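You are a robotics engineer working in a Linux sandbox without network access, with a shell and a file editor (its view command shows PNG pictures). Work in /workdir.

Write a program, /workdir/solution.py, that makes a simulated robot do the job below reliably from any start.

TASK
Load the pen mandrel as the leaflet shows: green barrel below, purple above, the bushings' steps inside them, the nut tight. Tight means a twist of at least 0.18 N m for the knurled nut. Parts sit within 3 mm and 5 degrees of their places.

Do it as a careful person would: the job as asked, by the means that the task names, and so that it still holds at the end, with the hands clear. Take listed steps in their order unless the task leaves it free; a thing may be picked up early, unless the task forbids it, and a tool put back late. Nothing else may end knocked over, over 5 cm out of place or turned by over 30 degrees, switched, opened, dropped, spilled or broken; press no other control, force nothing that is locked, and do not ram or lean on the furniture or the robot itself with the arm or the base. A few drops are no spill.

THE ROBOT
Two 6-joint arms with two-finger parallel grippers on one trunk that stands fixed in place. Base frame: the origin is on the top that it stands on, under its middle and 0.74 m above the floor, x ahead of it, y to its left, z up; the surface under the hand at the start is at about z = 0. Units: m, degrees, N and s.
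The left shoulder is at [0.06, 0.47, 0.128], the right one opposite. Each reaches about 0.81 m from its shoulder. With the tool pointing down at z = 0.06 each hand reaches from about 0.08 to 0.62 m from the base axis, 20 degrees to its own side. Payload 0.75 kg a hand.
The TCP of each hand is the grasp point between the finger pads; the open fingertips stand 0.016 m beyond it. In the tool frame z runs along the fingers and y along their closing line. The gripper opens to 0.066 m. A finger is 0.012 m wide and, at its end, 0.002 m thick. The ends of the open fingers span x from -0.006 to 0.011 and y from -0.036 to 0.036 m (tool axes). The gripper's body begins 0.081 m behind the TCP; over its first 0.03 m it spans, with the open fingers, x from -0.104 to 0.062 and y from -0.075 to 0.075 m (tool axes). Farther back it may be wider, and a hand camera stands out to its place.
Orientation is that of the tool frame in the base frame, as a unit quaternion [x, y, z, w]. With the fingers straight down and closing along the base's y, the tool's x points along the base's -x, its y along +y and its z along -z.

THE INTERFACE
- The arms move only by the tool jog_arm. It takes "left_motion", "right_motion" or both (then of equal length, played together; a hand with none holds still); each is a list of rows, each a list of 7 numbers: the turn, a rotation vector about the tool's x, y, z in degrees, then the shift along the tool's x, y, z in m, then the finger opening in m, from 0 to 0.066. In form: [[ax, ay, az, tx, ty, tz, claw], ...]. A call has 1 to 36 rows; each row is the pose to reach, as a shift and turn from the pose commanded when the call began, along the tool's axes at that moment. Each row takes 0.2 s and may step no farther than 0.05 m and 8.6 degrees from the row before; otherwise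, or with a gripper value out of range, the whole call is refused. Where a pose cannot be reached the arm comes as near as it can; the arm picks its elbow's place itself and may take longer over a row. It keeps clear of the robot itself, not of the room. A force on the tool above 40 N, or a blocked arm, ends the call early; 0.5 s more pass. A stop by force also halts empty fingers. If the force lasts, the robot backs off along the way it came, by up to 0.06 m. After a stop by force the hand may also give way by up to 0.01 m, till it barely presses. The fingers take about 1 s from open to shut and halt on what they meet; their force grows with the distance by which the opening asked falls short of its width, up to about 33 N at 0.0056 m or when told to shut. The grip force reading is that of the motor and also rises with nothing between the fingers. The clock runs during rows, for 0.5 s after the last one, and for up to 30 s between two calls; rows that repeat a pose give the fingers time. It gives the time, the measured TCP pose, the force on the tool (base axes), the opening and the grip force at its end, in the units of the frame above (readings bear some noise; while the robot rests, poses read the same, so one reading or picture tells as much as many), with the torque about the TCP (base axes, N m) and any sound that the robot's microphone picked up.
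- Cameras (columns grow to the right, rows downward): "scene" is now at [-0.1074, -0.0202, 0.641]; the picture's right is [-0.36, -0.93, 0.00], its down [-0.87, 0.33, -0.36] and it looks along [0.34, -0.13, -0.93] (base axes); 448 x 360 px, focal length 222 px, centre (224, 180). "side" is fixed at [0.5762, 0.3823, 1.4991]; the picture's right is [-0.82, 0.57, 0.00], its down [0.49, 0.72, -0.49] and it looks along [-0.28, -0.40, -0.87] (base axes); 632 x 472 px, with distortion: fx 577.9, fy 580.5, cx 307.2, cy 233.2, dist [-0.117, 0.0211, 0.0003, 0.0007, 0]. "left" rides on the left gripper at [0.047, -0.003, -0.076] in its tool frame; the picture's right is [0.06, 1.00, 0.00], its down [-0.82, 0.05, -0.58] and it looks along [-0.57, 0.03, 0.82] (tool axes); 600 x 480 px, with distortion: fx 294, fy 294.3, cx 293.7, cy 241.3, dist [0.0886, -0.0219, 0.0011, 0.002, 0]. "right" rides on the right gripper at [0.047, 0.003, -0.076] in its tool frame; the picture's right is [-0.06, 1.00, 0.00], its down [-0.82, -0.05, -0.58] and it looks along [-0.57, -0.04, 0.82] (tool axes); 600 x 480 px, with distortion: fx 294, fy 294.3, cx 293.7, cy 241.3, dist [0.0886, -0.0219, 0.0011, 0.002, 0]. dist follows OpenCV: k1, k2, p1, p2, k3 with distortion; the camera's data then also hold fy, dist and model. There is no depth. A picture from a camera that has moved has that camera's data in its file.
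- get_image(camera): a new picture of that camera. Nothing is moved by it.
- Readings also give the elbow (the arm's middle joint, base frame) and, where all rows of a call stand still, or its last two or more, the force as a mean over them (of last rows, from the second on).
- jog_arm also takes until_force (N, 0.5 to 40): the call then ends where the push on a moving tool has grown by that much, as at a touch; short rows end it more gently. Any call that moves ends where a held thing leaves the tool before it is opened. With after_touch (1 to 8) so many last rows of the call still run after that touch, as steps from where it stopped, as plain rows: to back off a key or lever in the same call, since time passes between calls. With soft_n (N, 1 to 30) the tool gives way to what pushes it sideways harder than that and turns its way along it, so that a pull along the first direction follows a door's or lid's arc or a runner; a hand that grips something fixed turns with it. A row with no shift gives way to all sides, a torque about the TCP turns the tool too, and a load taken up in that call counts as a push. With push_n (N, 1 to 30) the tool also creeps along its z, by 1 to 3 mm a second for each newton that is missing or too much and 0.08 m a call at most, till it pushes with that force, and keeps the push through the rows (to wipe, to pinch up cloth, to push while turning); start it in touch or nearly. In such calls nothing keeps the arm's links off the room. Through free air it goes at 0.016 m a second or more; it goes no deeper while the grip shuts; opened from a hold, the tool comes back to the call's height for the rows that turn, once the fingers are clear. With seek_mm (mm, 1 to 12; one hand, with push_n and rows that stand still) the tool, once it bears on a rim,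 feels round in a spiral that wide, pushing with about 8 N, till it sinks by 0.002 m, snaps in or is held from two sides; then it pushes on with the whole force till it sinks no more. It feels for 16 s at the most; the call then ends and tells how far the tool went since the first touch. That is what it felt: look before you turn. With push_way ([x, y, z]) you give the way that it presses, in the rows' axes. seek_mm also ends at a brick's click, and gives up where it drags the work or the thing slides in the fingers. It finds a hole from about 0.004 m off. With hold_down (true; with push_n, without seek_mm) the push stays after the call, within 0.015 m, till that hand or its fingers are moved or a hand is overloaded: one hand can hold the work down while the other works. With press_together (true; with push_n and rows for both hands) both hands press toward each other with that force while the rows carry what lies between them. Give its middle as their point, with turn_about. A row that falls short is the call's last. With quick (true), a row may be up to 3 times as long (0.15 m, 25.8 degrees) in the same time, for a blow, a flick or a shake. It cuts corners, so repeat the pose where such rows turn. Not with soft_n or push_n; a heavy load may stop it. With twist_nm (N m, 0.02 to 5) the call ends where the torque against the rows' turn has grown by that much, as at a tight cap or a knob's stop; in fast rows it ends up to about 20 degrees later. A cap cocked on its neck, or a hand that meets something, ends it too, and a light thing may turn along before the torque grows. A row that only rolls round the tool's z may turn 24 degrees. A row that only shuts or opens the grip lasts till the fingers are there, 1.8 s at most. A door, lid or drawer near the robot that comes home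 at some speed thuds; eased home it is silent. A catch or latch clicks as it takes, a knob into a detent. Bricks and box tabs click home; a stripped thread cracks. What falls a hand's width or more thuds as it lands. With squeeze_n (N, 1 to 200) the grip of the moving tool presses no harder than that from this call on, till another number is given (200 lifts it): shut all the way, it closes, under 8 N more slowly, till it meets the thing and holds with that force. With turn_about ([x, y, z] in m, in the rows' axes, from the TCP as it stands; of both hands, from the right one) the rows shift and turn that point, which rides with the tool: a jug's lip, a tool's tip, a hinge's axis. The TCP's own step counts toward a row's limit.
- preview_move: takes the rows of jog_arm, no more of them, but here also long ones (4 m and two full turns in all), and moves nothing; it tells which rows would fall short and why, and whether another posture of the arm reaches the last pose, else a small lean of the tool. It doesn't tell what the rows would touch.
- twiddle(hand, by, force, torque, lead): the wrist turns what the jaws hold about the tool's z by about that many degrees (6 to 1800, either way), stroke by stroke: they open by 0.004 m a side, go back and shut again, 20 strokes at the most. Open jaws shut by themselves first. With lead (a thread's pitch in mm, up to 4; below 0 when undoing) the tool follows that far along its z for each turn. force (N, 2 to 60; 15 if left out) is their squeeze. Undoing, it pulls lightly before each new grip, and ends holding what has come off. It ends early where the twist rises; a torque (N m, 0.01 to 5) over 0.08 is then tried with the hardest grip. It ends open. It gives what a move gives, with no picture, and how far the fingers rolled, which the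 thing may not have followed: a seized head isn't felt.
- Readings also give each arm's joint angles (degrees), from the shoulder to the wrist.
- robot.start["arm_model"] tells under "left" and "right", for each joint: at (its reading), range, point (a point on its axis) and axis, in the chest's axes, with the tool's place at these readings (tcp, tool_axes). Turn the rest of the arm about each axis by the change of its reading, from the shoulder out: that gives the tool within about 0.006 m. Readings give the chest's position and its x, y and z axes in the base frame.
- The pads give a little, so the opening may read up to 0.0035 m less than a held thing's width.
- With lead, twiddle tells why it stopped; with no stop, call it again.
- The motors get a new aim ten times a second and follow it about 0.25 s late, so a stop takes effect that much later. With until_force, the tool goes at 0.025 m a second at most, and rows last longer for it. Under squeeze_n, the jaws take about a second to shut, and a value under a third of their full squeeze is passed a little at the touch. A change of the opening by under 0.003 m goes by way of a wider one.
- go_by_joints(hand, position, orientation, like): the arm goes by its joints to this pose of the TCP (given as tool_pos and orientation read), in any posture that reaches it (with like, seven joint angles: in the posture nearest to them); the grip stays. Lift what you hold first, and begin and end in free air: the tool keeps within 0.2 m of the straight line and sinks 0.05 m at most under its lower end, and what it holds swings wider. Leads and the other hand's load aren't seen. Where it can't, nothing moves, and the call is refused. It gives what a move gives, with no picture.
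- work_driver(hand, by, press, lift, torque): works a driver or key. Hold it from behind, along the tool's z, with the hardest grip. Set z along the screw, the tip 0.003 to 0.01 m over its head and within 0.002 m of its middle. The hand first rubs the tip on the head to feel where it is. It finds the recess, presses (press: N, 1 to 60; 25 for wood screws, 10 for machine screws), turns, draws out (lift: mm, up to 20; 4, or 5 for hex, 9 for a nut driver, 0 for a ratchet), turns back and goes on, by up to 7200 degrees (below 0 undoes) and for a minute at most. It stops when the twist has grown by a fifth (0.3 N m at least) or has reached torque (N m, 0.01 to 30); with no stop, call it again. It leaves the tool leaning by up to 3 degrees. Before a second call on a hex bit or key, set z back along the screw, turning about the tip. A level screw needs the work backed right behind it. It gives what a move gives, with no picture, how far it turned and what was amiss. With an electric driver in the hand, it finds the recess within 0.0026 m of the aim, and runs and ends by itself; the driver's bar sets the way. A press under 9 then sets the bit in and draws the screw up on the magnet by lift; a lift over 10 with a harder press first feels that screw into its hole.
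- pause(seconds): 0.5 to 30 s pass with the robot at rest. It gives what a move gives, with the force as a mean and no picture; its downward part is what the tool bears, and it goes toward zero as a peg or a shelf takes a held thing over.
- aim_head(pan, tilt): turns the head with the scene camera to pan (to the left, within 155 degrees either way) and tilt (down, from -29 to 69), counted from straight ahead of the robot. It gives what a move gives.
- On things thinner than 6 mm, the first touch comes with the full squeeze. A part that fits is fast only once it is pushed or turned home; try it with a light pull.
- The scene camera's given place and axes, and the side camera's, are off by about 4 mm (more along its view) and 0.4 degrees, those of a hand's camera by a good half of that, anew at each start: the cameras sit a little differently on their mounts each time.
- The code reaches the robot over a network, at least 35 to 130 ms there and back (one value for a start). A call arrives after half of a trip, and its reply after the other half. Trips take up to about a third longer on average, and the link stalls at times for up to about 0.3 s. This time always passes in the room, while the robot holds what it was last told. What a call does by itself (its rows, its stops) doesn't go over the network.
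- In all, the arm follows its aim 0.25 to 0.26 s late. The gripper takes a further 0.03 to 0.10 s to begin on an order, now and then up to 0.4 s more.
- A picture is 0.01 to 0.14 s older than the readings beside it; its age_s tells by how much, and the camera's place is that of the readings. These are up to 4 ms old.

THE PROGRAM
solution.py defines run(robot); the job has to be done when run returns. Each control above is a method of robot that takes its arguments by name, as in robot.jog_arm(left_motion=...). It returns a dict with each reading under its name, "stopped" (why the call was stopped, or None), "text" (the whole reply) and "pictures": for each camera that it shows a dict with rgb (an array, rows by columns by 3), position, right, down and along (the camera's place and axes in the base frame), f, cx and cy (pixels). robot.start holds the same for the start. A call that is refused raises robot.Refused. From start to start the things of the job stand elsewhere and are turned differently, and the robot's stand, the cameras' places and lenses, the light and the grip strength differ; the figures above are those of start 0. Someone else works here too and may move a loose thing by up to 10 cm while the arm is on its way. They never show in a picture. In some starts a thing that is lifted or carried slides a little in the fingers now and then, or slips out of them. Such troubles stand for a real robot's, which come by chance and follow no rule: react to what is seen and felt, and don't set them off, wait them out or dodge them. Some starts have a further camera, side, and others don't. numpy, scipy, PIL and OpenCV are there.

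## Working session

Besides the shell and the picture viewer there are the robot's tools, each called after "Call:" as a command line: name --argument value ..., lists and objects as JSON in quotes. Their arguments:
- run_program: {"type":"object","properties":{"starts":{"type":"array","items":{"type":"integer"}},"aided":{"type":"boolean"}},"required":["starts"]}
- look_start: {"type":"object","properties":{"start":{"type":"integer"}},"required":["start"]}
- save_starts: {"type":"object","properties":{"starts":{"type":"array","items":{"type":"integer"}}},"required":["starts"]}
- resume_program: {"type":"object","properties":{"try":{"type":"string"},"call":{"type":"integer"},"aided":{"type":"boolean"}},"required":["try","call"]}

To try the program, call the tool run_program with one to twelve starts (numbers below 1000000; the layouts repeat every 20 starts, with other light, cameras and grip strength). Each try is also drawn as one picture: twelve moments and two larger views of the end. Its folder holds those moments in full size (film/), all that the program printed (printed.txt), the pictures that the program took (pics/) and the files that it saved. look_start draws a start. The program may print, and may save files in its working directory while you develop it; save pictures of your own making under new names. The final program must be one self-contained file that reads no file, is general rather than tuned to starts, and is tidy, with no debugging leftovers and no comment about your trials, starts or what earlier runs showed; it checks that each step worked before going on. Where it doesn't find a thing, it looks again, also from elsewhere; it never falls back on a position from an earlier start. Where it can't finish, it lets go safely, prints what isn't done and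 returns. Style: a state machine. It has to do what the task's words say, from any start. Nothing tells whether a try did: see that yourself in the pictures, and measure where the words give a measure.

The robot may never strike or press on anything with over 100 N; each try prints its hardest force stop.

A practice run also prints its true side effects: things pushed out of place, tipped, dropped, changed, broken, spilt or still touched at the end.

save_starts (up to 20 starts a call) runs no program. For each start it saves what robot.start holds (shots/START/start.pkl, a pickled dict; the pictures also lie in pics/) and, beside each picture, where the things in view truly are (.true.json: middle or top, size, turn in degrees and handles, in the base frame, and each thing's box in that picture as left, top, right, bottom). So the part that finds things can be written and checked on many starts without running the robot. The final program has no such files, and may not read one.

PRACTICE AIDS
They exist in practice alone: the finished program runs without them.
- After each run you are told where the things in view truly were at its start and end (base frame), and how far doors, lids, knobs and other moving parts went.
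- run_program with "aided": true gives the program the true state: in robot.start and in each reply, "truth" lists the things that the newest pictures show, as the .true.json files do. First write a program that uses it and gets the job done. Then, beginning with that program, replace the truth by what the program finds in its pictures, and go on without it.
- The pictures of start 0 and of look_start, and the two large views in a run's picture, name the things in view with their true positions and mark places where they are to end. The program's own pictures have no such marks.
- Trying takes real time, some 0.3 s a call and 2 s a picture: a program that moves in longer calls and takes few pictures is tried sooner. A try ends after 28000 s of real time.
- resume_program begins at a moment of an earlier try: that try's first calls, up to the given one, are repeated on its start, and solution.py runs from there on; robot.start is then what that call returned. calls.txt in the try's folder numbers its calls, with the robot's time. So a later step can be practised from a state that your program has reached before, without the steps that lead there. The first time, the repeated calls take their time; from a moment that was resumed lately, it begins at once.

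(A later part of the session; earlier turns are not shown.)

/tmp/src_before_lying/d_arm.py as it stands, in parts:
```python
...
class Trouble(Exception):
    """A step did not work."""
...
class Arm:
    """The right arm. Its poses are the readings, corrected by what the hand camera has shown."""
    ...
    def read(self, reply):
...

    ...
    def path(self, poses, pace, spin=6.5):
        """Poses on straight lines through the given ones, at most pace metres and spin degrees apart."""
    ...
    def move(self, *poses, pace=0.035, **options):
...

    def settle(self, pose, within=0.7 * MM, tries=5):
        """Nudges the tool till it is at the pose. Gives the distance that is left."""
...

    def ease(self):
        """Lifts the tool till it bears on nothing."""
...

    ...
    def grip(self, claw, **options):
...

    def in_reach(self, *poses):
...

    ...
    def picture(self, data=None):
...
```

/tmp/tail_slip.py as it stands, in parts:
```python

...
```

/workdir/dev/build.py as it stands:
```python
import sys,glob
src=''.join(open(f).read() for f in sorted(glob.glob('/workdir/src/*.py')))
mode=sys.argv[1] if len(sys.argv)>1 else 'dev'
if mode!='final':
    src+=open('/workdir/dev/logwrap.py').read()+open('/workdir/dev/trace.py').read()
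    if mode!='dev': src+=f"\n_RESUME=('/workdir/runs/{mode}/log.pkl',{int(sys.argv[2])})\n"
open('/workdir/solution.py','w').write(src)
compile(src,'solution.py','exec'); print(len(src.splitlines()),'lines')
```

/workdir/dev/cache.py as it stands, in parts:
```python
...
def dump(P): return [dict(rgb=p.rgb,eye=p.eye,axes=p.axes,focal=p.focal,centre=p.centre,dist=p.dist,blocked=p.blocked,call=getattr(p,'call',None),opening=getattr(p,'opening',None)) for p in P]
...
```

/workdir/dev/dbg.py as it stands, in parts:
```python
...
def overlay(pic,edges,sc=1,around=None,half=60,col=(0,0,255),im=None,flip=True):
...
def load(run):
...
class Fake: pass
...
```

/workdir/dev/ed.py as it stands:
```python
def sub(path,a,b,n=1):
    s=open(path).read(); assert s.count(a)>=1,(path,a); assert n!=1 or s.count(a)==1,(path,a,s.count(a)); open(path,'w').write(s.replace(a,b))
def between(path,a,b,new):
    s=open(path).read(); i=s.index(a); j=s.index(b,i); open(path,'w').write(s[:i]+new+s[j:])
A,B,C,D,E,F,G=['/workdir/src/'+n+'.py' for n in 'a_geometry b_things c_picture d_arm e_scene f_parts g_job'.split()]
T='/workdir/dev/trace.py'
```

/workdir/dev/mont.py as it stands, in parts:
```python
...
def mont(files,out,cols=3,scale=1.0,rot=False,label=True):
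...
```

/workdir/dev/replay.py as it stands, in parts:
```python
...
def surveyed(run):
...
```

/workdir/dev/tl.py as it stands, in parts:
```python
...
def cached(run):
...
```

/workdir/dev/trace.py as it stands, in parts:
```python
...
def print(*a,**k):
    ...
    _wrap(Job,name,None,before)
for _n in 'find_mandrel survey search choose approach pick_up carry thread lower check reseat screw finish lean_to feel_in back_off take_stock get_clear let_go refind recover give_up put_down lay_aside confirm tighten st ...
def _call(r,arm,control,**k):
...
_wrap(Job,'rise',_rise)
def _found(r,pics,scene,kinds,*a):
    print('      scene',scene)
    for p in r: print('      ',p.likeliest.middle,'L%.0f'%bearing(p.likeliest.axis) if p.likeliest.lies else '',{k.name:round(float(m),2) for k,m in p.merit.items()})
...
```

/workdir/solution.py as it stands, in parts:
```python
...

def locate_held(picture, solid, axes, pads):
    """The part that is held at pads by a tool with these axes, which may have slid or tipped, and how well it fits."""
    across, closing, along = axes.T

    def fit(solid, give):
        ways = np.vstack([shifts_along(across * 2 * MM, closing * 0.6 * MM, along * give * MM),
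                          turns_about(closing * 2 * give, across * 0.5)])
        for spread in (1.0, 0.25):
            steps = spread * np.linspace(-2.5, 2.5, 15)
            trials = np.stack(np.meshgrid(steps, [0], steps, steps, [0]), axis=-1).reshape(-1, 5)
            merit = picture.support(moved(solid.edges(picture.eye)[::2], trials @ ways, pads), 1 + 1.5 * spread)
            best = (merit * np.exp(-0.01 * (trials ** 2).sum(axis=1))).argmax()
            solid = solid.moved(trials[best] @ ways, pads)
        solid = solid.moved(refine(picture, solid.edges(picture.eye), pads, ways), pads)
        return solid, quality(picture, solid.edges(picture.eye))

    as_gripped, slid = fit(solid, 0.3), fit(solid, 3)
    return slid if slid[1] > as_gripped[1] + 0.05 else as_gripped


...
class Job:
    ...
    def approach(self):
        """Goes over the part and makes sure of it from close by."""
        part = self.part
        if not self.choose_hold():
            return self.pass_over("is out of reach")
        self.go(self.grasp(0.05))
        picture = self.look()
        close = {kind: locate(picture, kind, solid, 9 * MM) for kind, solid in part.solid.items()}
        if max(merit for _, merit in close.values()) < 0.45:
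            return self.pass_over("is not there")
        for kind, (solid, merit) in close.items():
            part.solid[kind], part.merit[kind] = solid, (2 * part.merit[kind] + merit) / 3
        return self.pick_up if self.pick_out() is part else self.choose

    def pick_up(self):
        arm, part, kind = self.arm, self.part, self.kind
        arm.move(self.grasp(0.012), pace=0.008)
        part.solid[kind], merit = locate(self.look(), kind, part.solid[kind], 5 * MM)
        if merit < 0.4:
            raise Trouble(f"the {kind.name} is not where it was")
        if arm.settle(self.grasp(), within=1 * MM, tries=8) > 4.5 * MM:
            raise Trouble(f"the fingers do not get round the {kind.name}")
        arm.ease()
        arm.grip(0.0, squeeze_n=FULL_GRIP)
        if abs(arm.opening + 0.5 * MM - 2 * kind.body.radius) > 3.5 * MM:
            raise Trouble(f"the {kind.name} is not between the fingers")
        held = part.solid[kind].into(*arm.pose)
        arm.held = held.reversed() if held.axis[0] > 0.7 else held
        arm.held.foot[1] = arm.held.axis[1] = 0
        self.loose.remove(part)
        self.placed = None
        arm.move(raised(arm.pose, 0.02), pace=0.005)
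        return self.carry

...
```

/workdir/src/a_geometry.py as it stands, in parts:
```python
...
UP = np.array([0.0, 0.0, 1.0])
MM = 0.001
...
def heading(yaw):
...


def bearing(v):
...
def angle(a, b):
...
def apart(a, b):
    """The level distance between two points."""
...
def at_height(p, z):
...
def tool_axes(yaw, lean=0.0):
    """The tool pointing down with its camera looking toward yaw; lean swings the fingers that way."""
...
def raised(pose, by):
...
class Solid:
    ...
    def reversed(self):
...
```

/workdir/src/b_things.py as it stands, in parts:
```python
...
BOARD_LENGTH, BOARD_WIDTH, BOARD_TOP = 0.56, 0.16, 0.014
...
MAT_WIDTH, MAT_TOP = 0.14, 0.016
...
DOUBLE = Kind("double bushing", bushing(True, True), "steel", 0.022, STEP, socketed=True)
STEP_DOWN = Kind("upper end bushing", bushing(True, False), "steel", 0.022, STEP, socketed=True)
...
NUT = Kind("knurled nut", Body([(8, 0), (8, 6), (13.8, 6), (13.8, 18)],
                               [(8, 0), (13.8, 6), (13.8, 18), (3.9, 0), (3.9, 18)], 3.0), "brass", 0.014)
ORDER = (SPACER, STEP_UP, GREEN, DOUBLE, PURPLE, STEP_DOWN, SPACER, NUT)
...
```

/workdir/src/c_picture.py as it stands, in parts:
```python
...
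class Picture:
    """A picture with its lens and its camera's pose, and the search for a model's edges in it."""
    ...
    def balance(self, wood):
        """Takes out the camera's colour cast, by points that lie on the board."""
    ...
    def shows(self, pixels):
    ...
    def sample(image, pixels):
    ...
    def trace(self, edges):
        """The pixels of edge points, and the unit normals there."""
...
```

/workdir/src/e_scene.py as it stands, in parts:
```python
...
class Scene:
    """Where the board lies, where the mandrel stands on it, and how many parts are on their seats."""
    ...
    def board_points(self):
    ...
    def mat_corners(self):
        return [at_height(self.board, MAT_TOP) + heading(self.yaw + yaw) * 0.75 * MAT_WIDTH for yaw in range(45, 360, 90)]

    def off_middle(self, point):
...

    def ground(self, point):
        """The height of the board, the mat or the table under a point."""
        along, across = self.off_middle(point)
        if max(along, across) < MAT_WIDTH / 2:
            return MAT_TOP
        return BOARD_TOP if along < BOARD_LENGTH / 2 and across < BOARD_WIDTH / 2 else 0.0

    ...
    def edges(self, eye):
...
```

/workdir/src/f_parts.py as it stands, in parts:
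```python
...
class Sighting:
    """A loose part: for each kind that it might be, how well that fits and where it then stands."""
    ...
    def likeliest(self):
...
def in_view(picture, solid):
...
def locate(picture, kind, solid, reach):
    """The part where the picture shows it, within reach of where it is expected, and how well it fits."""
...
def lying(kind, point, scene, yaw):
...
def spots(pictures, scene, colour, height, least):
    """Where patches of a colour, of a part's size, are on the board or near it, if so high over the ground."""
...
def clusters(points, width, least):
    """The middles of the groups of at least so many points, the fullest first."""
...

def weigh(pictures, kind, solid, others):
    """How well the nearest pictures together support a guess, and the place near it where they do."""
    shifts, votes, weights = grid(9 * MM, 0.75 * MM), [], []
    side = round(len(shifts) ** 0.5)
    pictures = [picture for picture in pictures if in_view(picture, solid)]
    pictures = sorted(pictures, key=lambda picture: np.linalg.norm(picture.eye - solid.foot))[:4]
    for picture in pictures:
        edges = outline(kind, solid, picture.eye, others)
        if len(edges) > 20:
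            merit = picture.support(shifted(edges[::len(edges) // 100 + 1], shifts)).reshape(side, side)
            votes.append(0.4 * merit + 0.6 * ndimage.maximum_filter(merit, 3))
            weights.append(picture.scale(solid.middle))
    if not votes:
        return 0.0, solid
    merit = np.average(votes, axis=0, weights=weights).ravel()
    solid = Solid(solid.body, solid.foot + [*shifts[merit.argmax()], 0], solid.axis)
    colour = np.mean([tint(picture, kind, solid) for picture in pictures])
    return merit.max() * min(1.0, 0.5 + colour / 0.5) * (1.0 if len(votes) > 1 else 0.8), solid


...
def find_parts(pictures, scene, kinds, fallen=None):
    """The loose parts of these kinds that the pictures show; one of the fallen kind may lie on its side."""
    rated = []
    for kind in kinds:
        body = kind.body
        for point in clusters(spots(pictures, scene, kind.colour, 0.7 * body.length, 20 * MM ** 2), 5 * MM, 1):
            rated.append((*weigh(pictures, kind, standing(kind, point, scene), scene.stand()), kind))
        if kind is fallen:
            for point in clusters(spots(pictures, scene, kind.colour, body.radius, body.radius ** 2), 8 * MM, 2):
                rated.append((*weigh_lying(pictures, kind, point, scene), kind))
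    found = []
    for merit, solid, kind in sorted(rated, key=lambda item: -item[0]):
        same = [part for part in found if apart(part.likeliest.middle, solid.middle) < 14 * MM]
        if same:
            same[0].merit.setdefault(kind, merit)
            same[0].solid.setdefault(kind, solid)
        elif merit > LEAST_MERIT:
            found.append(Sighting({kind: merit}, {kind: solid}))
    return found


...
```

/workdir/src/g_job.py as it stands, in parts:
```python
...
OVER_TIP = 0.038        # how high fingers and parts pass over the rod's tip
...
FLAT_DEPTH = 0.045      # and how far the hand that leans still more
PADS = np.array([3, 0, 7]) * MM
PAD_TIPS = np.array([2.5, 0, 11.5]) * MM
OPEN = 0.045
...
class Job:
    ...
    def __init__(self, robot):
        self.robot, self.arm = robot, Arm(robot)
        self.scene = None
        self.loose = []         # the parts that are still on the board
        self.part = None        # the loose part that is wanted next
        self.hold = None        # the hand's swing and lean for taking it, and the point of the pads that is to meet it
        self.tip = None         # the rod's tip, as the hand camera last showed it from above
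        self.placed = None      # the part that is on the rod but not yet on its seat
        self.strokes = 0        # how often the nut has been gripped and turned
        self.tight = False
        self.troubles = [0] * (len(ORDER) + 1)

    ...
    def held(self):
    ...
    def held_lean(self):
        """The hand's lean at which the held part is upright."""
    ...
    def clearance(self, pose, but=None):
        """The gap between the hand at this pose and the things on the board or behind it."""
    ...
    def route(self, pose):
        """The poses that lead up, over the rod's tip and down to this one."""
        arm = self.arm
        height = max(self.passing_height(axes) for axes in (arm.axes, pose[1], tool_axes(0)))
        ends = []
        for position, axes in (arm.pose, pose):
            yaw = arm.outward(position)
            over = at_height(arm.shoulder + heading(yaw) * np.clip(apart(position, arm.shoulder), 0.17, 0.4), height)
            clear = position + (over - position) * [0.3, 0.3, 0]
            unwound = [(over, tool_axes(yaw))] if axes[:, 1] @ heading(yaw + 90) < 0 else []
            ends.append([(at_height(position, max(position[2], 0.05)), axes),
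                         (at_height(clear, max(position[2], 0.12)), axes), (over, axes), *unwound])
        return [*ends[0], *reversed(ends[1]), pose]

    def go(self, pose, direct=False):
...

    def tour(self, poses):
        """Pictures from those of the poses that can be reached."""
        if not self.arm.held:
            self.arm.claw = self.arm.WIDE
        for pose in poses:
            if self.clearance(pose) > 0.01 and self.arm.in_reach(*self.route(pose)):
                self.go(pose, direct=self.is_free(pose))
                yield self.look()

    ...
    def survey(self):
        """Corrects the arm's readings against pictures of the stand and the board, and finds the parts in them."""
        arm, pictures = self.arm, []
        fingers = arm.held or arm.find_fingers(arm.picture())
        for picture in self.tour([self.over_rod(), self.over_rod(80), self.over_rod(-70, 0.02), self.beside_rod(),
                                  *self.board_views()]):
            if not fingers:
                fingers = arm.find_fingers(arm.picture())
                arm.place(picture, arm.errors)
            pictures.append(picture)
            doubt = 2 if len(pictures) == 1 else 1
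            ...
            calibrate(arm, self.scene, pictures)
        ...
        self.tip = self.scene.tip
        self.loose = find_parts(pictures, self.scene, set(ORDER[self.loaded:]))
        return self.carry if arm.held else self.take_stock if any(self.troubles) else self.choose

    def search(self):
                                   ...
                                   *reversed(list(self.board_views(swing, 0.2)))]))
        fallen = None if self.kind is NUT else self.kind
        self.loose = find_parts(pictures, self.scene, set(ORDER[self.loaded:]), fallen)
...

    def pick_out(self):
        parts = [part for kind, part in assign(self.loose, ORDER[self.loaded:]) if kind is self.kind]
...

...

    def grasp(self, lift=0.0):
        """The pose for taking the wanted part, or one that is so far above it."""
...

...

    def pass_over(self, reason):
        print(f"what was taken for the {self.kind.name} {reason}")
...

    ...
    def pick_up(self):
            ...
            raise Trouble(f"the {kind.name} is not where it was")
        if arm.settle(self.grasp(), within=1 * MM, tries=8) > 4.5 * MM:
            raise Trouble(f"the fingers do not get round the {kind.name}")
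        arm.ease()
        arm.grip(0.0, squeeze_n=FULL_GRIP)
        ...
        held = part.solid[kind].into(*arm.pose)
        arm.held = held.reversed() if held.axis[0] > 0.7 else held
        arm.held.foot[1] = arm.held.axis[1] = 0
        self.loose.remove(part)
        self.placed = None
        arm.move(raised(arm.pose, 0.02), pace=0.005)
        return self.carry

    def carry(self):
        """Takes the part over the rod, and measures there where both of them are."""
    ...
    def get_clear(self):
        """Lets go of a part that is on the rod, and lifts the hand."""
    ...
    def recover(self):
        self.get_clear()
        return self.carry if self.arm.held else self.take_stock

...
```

```bash
cd /workdir/dev && cp -r ../src /tmp/src_020 && python - <<'E'
from ed import *
# route: a hand that leans back is set upright for passing over
sub(G,"""            unwound = [(over, tool_axes(yaw))] if axes[:, 1] @ heading(yaw + 90) < 0 else []
            ends.append([(at_height(position, max(position[2], 0.05)), axes),
                         (at_height(clear, max(position[2], 0.12)), axes), (over, axes), *unwound])
""","""            aloft = tool_axes(bearing(axes[:, 1]) - 90) if axes[2, 0] > 0 else axes
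            unwound = [(over, tool_axes(yaw))] if axes[:, 1] @ heading(yaw + 90) < 0 else []
            ends.append([(at_height(position, max(position[2], 0.05)), axes),
                         (at_height(clear, max(position[2], 0.12)), axes), (over, aloft), *unwound])
""")
sub(G,"""        self.part = None        # the loose""","""        self.homes = []         # where the parts stood at first, on their pegs and in their sockets
        self.part = None        # the loose""")
sub(G,"""        self.loose = find_parts(pictures, self.scene, set(ORDER[self.loaded:]))
        return self.carry""","""        self.loose = find_parts(pictures, self.scene, set(ORDER[self.loaded:]))
        self.homes += [part.likeliest.foot for part in self.loose]
        return self.carry""")
between(G,"        fallen = None if self.kind is NUT","    def pick_out",'''        kinds = set(ORDER[self.loaded:])
        self.loose = find_parts(pictures, self.scene, kinds)
        if self.kind is not NUT:
            plain = [part.likeliest.middle for part in self.loose if max(part.merit.values()) > 0.6]
            strays = [point for point in lying_spots(pictures, self.scene, self.kind)
                      if all(apart(point, middle) > 0.02 for middle in plain)]
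            pictures += self.tour(pose for point in strays[:3] for pose in self.close_views(point))
            self.loose = find_parts(pictures, self.scene, kinds, fallen=self.kind)
        return self.choose

''')
sub(G,'''    def tour(self, poses):''','''    def close_views(self, point):
        """Poses from which the hand camera looks at a point from close by and from several sides."""
        for swing in (-50, 0, 50):
            yield at_height(point, point[2] + 0.07), tool_axes(self.arm.outward(point) + swing)

    def tour(self, poses):''')
between(G,"    def grasp(self, lift=0.0):","    def pass_over",'''    def grasp(self, lift=0.0, spare=0.0):
        """The pose for taking the wanted part, or one that is so far above it, or so much farther from the arm."""
        solid, (swing, lean, pads) = self.part.solid[self.kind], self.hold
        outward = self.arm.outward(solid.middle)
        yaw = (bearing(solid.axis) if solid.lies else outward) + swing
        axes = tool_axes(yaw, lean)
        height = solid.body.belly if solid.lies else self.kind.grip + 6 * MM * abs(axes[2, 0])
        aside = heading(yaw) * (heading(yaw) @ heading(outward)) * (spare + min(0.4 * lift, 6 * MM))
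        return solid.foot + solid.axis * height + lift * UP + aside - axes @ pads, axes

    def holds(self, solid):
        """The ways to take a part, each with a cost. One that lies is best taken so that leaning over sets it up."""
        if solid.lies:
            holds = []
            for swing in (0, 180):
                cost = angle(heading(bearing(solid.axis) + swing), heading(self.arm.outward(solid.middle))) / 30
                if swing == 0 or self.kind.reversible:
                    holds.append((cost, (swing, LYING_LEAN, PAD_TIPS)))
                holds += [(cost + 15 + abs(lean) / 10, (swing, lean, PAD_TIPS)) for lean in (0, -15, 15)]
            return holds
        holds = [(swing, lean, 0) for swing in range(-90, 91, 10) for lean in (0, -8, -16)]
        holds += [(swing, lean, edge) for swing in range(-12, 13, 3) for lean in (0, -16) for edge in (0, 2, 3.5, 5)]
        pads = PADS * [self.kind is not NUT, 1, 1]
        return [(abs(swing) / 8 + abs(lean) / 4 + edge, (swing, lean, pads + [edge * MM, 0, 0]))
                for swing, lean, edge in dict.fromkeys(holds)]

    def choose_hold(self):
        """Finds a hold that is in reach, and as cheap and as clear of everything as may be. Tells if there is one."""
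        solid, options = self.part.solid[self.kind], []
        self.arm.claw = 2 * solid.body.radius + 0.014 if solid.lies else OPEN
        for cost, self.hold in self.holds(solid):
            gap = min(self.clearance(self.grasp(lift), self.part) for lift in (0, 0.05, 0.12))
            if gap > 4 * MM:
                options.append((cost + max(0.0, 0.015 - gap) / MM, self.hold))
        for margin in (3 * MM, 0.0):
            for _, self.hold in sorted(options, key=lambda option: option[0]):
                position, axes = self.grasp()
                if self.arm.in_reach(*self.route((position - heading(self.arm.outward(position)) * margin, axes))):
                    return True
        return False

''')
between(G,"        if arm.settle(self.grasp(), within=1 * MM, tries=8)","        arm.ease()",'''        for spare in (0.0, 2 * MM, 4 * MM):
            if arm.move(self.grasp(spare=spare)):
                break
        if arm.settle(self.grasp(spare=spare), within=1 * MM, tries=7) > 4.5 * MM:
            raise Trouble(f"the fingers do not get round the {kind.name}")
''')
sub(G,"""        arm.held = held.reversed() if held.axis[0] > 0.7 else held
""","""        arm.held = held.reversed() if kind.reversible and held.axis[0] > 0.7 else held
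""")
sub(G,"""        arm.move(raised(arm.pose, 0.02), pace=0.005)
        return self.carry

""","""        if not arm.move(raised(arm.pose, 0.02), pace=0.005):
            arm.move(self.grasp(0.02), pace=0.005)
        return self.carry

    def put_down(self):
        \"\"\"Sets the held part down at the wanted part's place, and lets go.\"\"\"
        arm = self.arm
        self.go(self.grasp(0.05))
        arm.move(self.grasp(0.012), self.grasp(), pace=0.005, until_force=15)
        arm.ease()
        arm.held = None
        arm.grip(2 * self.kind.body.radius + 0.012)

    def lay_out(self):
        \"\"\"Lays the held part on a free place of the board, from where it can be taken the way that sets it up.\"\"\"
        scene, kind, part, hold = self.scene, self.kind, self.part, self.hold
        taken = [*self.homes, *(other.likeliest.middle for other in self.loose)]
        points = sorted(scene.board_points(), key=lambda point: -scene.room(point, taken))
        for point in points[:60]:
            self.part = Sighting({kind: 1.0}, {kind: lying(kind, point, scene, self.arm.outward(point))})
            self.hold = 0, LYING_LEAN, PAD_TIPS
            if self.clearance(self.grasp()) > 0.015 and self.arm.in_reach(*self.route(self.grasp(spare=0.02))):
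                self.hold = hold
                self.put_down()
                self.loose.append(self.part)
                return self.approach
        self.part, self.hold = part, hold
        raise Trouble(f"there is no room to turn the {kind.name}")

""")
sub(G,"""        arm = self.arm
        above = OVER_TIP if""","""        arm = self.arm
        if abs(self.held_lean()) > 100 + LYING_LEAN:
            return self.lay_out
        above = OVER_TIP if""")
between(G,"        arm = self.arm\n        if arm.held and not self.placed:\n            self.go(self.grasp(0.06))","        self.get_clear()\n        return self.report","""        if self.arm.held and not self.placed:
            self.put_down()
""")
sub(G,"PADS = np.array","LYING_LEAN = -30        # the lean at which the hand takes a part that lies\nPADS = np.array")
sub(E,'''    def ground(self, point):''','''    def room(self, point, taken):
        """How free a point of the board is from the board's rim and from these points."""
        along, across = self.off_middle(point)
        rim = min(BOARD_LENGTH / 2 - along, BOARD_WIDTH / 2 - across)
        return min(1.5 * rim, *(apart(point, other) for other in taken))

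    def ground(self, point):''')
sub(E,'''        return [at_height(self.board, MAT_TOP) + heading(self.yaw + yaw) * 0.75 * MAT_WIDTH for yaw in range(45, 360, 90)]''','''        middle = at_height(self.board, MAT_TOP)
        return [middle + heading(self.yaw + yaw) * 0.75 * MAT_WIDTH for yaw in range(45, 360, 90)]''')
sub(F,'''def weigh(pictures''','''def lying_spots(pictures, scene, kind):
    return clusters(spots(pictures, scene, kind.colour, kind.body.radius, kind.body.radius ** 2), 8 * MM, 2)


def weigh(pictures''')
sub(F,"for point in clusters(spots(pictures, scene, kind.colour, body.radius, body.radius ** 2), 8 * MM, 2):","for point in lying_spots(pictures, scene, kind):")
sub(F,"""        body = kind.body
        for point in clusters(spots(pictures, scene, kind.colour, 0.7 * body.length, 20 * MM ** 2), 5 * MM, 1):""","""        for point in clusters(spots(pictures, scene, kind.colour, 0.7 * kind.body.length, 20 * MM ** 2), 5 * MM, 1):""")
sub(T,"def _found(r,pics,scene,kinds,*a):","def _found(r,pics,scene,kinds,*a,**k):")
sub(T,"put_down lay_aside","put_down lay_out")
E
cat replay.py | head -50; cat tl.py | head -40
```

```text
from dbg import *
class Done(Exception): pass
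class Replay:
    """Feeds logged replies; skips calls whose names differ (previews)."""
    class Refused(Exception): pass
    def __init__(s,L): s.L=L; s.start=L[0][2]; s.k=0
    def __getattr__(s,name):
        def call(**kw):
            s.k+=1
            if s.k>=len(s.L): raise Done()
            n,_,r=s.L[s.k]; assert n==name,(s.k,n,name)
            return r
        return call
def surveyed(run):
    L=load(run); R=Replay(L); job=Job(R); got={}
    import dbg
    g=Job.survey.__globals__; fp=g['find_parts']
    def spy(P,sc,kinds): got['P']=P; return fp(P,sc,kinds)
    g['find_parts']=spy
    try: job.find_mandrel(); job.survey()
    finally: g['find_parts']=fp
    return job,got['P'],L
from replay import *
import time
def search_pics(run):
    L=load(run); r=Fake(); r.start=L[0][2]; A=Arm(r)
    A.errors,A.eye,A.view,A.mounts=pickle.load(open(f'/workdir/runs/{run}/arm.pkl','rb'))
    _,b,y,f=pickle.load(open(f'/workdir/runs/{run}/survey.pkl','rb')); sc=Scene(b,y,f)
    ks=[i for i,c in enumerate(L) if c[0]=='get_image' and c[1]['camera']=='right'][-10:]; P=[]; seen={}
    for k,(n,kw,rep) in enumerate(L):
        if 'right_tool_pos' in rep: A.read(rep)
        if k in ks: P.append(A.picture(rep['pictures']['right'])); P[-1].balance(sc.board_points())
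        if k>=ks[0]:
            for t in rep.get('truth') or []:
                if any(w in t['name'] for w in('spacer','bushing','barrel','nut')): seen[(t['name'],tuple(np.round(t['centre'],2)))]=t
    return P,sc,list(seen.values())
def cached(run):
    out,b,y,f,T=pickle.load(open(f'/workdir/runs/{run}/search.pkl','rb')); sc=Scene(b,y,f); P=[topic(d) for d in out]
    for p in P: p.balance(sc.board_points())
    return P,sc,T
if __name__=='__main__':
  for run in sys.argv[1:]:
    P,sc,T=cached(run); off=(sc.foot-[.2,-.23,0])*[1,1,0]; print(run,off); ims=[]
    for kind in (SPACER,STEP_DOWN,GREEN,DOUBLE,PURPLE):
        t0=time.process_time(); S=find_parts(P,sc,{kind},kind); dt=time.process_time()-t0
        print(' ',kind.name,'%.0fs'%dt)
        for p in S:
            if p.merit.get(kind,0)<.36: continue
            so=p.solid[kind]; t=min(T,key=lambda t:apart(np.array(t['centre'])+off,so.middle))
            print('     %.2f'%p.merit[kind],'L%.0f'%bearing(so.axis) if so.lies else 'S','|',t['name'],t['tilt'],t['yaw']-90,((so.middle-off-t['centre'])*1e3).round())
            if so.lies and p.merit[kind]>.36:
                q=min((q for q in P if in_view(q,so)),key=lambda q:np.linalg.norm(q.eye-so.middle)); s2,m=locate(q,kind,so,.005)
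                im=overlay(q,s2.edges(q.eye),3,s2.middle,45); cv2.putText(im,f'{kind.name[:9]} {m:.2f} r{locate(q,kind,so.reversed(),.009)[1]:.2f}',(3,16),0,.55,(255,255,255),2); ims.append(im)
    mont(ims,f'/workdir/view/{run}.png',7)
```

```bash
cd /workdir/dev && sed -i 's/def spy(P,sc,kinds): got/def spy(P,sc,kinds,**k): got/' replay.py && cat > tl2.py <<'E'
from replay import *
import time,os
def restore(run):
    f=f'/workdir/runs/{run}/arm2.pkl'
    if not os.path.exists(f):
        job,P,L=surveyed(run); A=job.arm; s=job.scene
        pickle.dump((A.errors,A.eye,A.view,A.mounts,s.board,s.yaw,s.foot),open(f,'wb'))
    L=load(run); r=Fake(); r.start=L[0][2]; A=Arm(r)
    A.errors,A.eye,A.view,A.mounts,b,y,ft=pickle.load(open(f,'rb')); return L,A,Scene(b,y,ft)
def pics(L,A,sc,want):
    P=[]
    for k,(n,kw,rep) in enumerate(L):
        if 'right_tool_pos' in rep: A.read(rep)
        if n=='get_image' and 'right' in rep['pictures'] and want(k):
            P.append(A.picture(rep['pictures']['right'])); P[-1].balance(sc.board_points()); P[-1].call=k
    return P
if __name__=='__main__':
    L,A,sc=restore('020_start86'); sc.loaded=5; print(sc)
    P=pics(L,A,sc,lambda k:268<k<=303 or k in(386,471)); print([p.call for p in P],lying_spots(P,sc,STEP_DOWN))
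    for p in find_parts(P,sc,set(ORDER[5:]),STEP_DOWN): print(p.likeliest.middle,p.likeliest.lies,round(bearing(p.likeliest.axis)),{k.name:round(float(m),2) for k,m in p.merit.items()})
    pt=np.array([.128,-.060,0]); ims=[]
    for yaw in range(0,360,30):
        m,so=weigh(P,STEP_DOWN,lying(STEP_DOWN,pt,sc,yaw),[]); print(yaw,round(m,2),so.middle)
    m,so=weigh(P,STEP_DOWN,lying(STEP_DOWN,pt,sc,182),[])
    for q in sorted((q for q in P if in_view(q,so)),key=lambda q:np.linalg.norm(q.eye-so.middle))[:4]:
        s2,m=locate(q,STEP_DOWN,so,.005); im=overlay(q,s2.edges(q.eye),4,s2.middle,35); cv2.putText(im,f'{q.call} {m:.2f}',(3,16),0,.55,(255,255,255),2); ims.append(im)
    mont(ims,'/tmp/a.png',4)
E
time python tl2.py
```

```text
Scene(board=array([ 0.1923, -0.2272,  0.016 ]), yaw=np.float64(90.58597213872189), foot=array([ 0.1919, -0.2272,  0.016 ]), loaded=5)
[271, 274, 278, 281, 284, 287, 290, 293, 296, 299, 303, 386, 471] [array([ 0.1243, -0.058 ,  0.0217]), array([ 0.1337, -0.1679,  0.0237]), array([ 0.2494, -0.1694,  0.0237]), array([ 0.1566, -0.1172,  0.0217]), array([ 0.1406, -0.2829,  0.0237]), array([ 0.2461, -0.2844,  0.0237]), array([ 0.1356, -0.5221,  0.0077]), array([ 0.1546, -0.1041,  0.0217]), array([ 0.3655, -0.0948,  0.0077])]
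[ 0.1946 -0.4585  0.023 ] False 0 {'knurled nut': 0.76, 'upper end bushing': 0.34}
[ 0.1556 -0.1172  0.024 ] False 0 {'black spacer': 0.74, 'upper end bushing': 0.47}
[ 0.3677 -0.1     0.0077] True 93 {'upper end bushing': 0.41}
[ 0.1243 -0.0565  0.0217] True -177 {'upper end bushing': 0.38, 'black spacer': 0.3}
[ 0.3528 -0.2633  0.01  ] False 0 {'black spacer': 0.36}
0 0.29 [ 0.1242 -0.057   0.0217]
30 0.23 [ 0.1198 -0.0585  0.0217]
60 0.31 [ 0.122  -0.0562  0.0217]
90 0.32 [ 0.1235 -0.069   0.0217]
120 0.24 [ 0.122  -0.0585  0.0217]
150 0.22 [ 0.1242 -0.054   0.0217]
180 0.38 [ 0.1243 -0.0562  0.0217]
210 0.27 [ 0.122  -0.0532  0.0217]
240 0.25 [ 0.1258 -0.0577  0.0217]
270 0.33 [ 0.1227 -0.0622  0.0217]
300 0.25 [ 0.1265 -0.0645  0.0217]
330 0.19 [ 0.122  -0.0548  0.0217]
real	1m43.941s
user	1m45.880s
sys	0m2.654s
```

View /tmp/a.png

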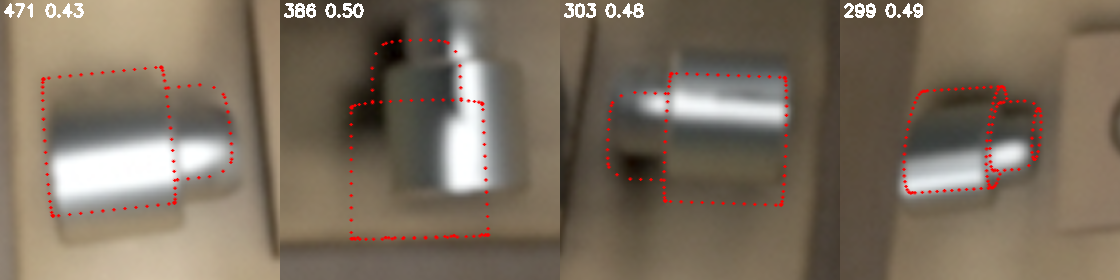

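```bash
cd /workdir/dev && cat > tl3.py <<'E'
from tl2 import *
import tl
def mk(soft,floor):
    def support(self, edges, width=1.0):
        pixels, normals = self.trace(edges)
        along = normals[..., ::-1] * [1, -1]
        across, lengthwise = (np.linalg.norm(self.sample(self.tone, pixels + width * way) - self.sample(self.tone, pixels - width * way), axis=-1) for way in (normals, along))
        step = np.maximum(across - lengthwise - floor * width, 0)
        shown = self.shows(pixels)
        return (step / (step + soft) * shown).sum(axis=-1) / np.maximum(shown.sum(axis=-1), 0.4 * shown.shape[-1])
    return support
cases=[]
L,A,sc=restore('020_start86'); P=pics(L,A,sc,lambda k:268<k<=303 or k in(386,471)); cases.append(('86',P,sc,STEP_DOWN,np.array([.128,-.060,0]),183))
L,A,sc=restore('020_start84'); P=pics(L,A,sc,lambda k:286<k<=323); cases.append(('84',P,sc,DOUBLE,np.array([.141,-.017,0]),115))
for run in ('018_start70','018_start71','018_start72','018_start73'):
    P,sc,T=tl.cached(run); off=(sc.foot-[.2,-.23,0])*[1,1,0]
    for t in T:
        if 'bushing' in t['name'] and 80<t['tilt']<100: cases.append((run,P,sc,DOUBLE if 'double' in t['name'] else STEP_DOWN,np.array(t['centre'])+off,t['yaw']-90))
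for name,P,sc,kind,pt,yaw in cases:
    print(name,kind.name,pt,yaw)
    for soft,floor in ((10,1.5),(4,1),(2,.7)):
        Picture.support=mk(soft,floor)
        R=[weigh(P,kind,lying(kind,pt,sc,yaw+d),[]) for d in range(0,360,45)]
        print('   ',soft,np.round([r[0] for r in R],2),((R[0][1].middle-pt)[:2]*1e3).round())
E
time python tl3.py
```

```text
86 upper end bushing [ 0.128 -0.06   0.   ] 183
    10 [0.39 0.23 0.32 0.2  0.29 0.22 0.3  0.22] [-4.  3.]
    4 [0.51 0.33 0.41 0.31 0.4  0.32 0.41 0.34] [-4.  3.]
    2 [0.6  0.4  0.49 0.39 0.47 0.39 0.49 0.43] [-4.  1.]
84 double bushing [ 0.141 -0.017  0.   ] 115
    10 [0.39 0.23 0.35 0.21 0.4  0.21 0.33 0.22] [0. 0.]
    4 [0.52 0.34 0.43 0.32 0.54 0.31 0.43 0.33] [0. 0.]
    2 [0.59 0.42 0.49 0.4  0.62 0.39 0.49 0.43] [0. 0.]
018_start70 upper end bushing [ 0.1706 -0.3673  0.022 ] 62.0
    10 [0.33 0.23 0.34 0.21 0.41 0.23 0.32 0.23] [-2. -7.]
    4 [0.44 0.33 0.44 0.32 0.54 0.33 0.44 0.32] [-2. -7.]
    2 [0.52 0.41 0.51 0.39 0.62 0.4  0.53 0.39] [-2. -7.]
018_start70 upper end bushing [ 0.2056 -0.0293  0.022 ] 46.0
    10 [0.33 0.23 0.35 0.22 0.47 0.24 0.32 0.26] [-8. -4.]
    4 [0.45 0.35 0.46 0.33 0.6  0.34 0.45 0.38] [-8. -4.]
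    2 [0.53 0.43 0.53 0.41 0.67 0.43 0.54 0.47] [-8. -4.]
018_start71 double bushing [ 0.0917 -0.0412  0.008 ] 2.0
    10 [0.4  0.31 0.32 0.32 0.41 0.33 0.32 0.33] [-1.  0.]
    4 [0.52 0.42 0.42 0.44 0.53 0.43 0.4  0.43] [-1.  0.]
    2 [0.59 0.49 0.48 0.51 0.61 0.5  0.46 0.5 ] [-1.  0.]
018_start71 upper end bushing [ 0.1967 -0.0782  0.022 ] -30.0
    10 [0.44 0.29 0.41 0.34 0.33 0.3  0.21 0.37] [-1.  0.]
    4 [0.57 0.4  0.52 0.46 0.43 0.41 0.27 0.49] [-1.  0.]
    2 [0.64 0.48 0.59 0.54 0.5  0.49 0.56 0.56] [-1.  0.]
018_start72 double bushing [ 0.1277 -0.1199  0.022 ] -93.0
    10 [0.44 0.27 0.28 0.27 0.43 0.28 0.22 0.26] [-1.  0.]
    4 [0.56 0.37 0.36 0.39 0.55 0.38 0.28 0.37] [-1.  0.]
    2 [0.63 0.45 0.42 0.47 0.62 0.46 0.32 0.45] [-1.  0.]
018_start72 upper end bushing [ 0.1747 -0.0989  0.022 ] -32.0
    10 [0.36 0.28 0.39 0.26 0.48 0.29 0.38 0.28] [-5.  6.]
    4 [0.47 0.41 0.53 0.38 0.6  0.41 0.48 0.39] [-5.  6.]
    2 [0.54 0.49 0.61 0.46 0.67 0.49 0.56 0.47] [-5.  6.]
018_start73 upper end bushing [ 0.1315 -0.3822  0.022 ] 44.0
    10 [0.31 0.29 0.35 0.31 0.4  0.28 0.33 0.28] [ 2. -2.]
    4 [0.42 0.39 0.42 0.41 0.51 0.38 0.42 0.4 ] [ 2. -2.]
    2 [0.49 0.46 0.47 0.48 0.58 0.46 0.49 0.49] [ 3. -2.]
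018_start73 double bushing [ 0.1515 -0.1442  0.022 ] -61.0
    10 [0.44 0.25 0.31 0.27 0.44 0.25 0.33 0.27] [-2.  0.]
    4 [0.56 0.36 0.4  0.37 0.55 0.35 0.41 0.36] [-2.  0.]
    2 [0.63 0.43 0.45 0.45 0.62 0.43 0.47 0.44] [-2.  0.]
018_start73 upper end bushing [ 0.0025 -0.0662  0.008 ] 56.0
    10 [0.41 0.38 0.33 0.33 0.35 0.4  0.36 0.33] [ 1. -4.]
    4 [0.5  0.49 0.41 0.45 0.45 0.52 0.44 0.45] [ 1. -4.]
    2 [0.54 0.55 0.46 0.53 0.51 0.59 0.5  0.51] [ 1. -4.]
real	1m36.510s
user	1m36.675s
sys	0m3.421s
```

```bash
cd /workdir/dev && python - <<'E'
from ed import *
sub(G,"""        if max(merit for _, merit in close.values()) < 0.45:""","""        if not any(is_there(*found) for found in close.values()):""")
sub(G,"""        if merit < 0.4:
            raise Trouble(f"the {kind.name} is not where it was")""","""        if not is_there(part.solid[kind], merit + 0.05):
            raise Trouble(f"the {kind.name} is not where it was")""")
sub(G,"strays[:3]","strays[:4]")
sub(F,'''def locate_held(''','''def is_there(solid, merit):
    """Whether a close look bears a part out. One that lies mirrors the board, so its outline is fainter."""
    return merit > (0.36 if solid.lies else 0.45)


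def locate_held(''')
E
cd /workdir && python dev/build.py dev && cat /tmp/tail_slip.py >> solution.py && awk 'length>120{print FILENAME": "FNR}' src/*.py
python - <<'E'
for s in range(89,112): print(s,s%20,sorted({s%7,(s+3)%7}),end=' | ')
E
```

```text
1739 lines
89 9 [1, 5] | 90 10 [2, 6] | 91 11 [0, 3] | 92 12 [1, 4] | 93 13 [2, 5] | 94 14 [3, 6] | 95 15 [0, 4] | 96 16 [1, 5] | 97 17 [2, 6] | 98 18 [0, 3] | 99 19 [1, 4] | 100 0 [2, 5] | 101 1 [3, 6] | 102 2 [0, 4] | 103 3 [1, 5] | 104 4 [2, 6] | 105 5 [0, 3] | 106 6 [1, 4] | 107 7 [2, 5] | 108 8 [3, 6] | 109 9 [0, 4] | 110 10 [1, 5] | 111 11 [2, 6] | 
```

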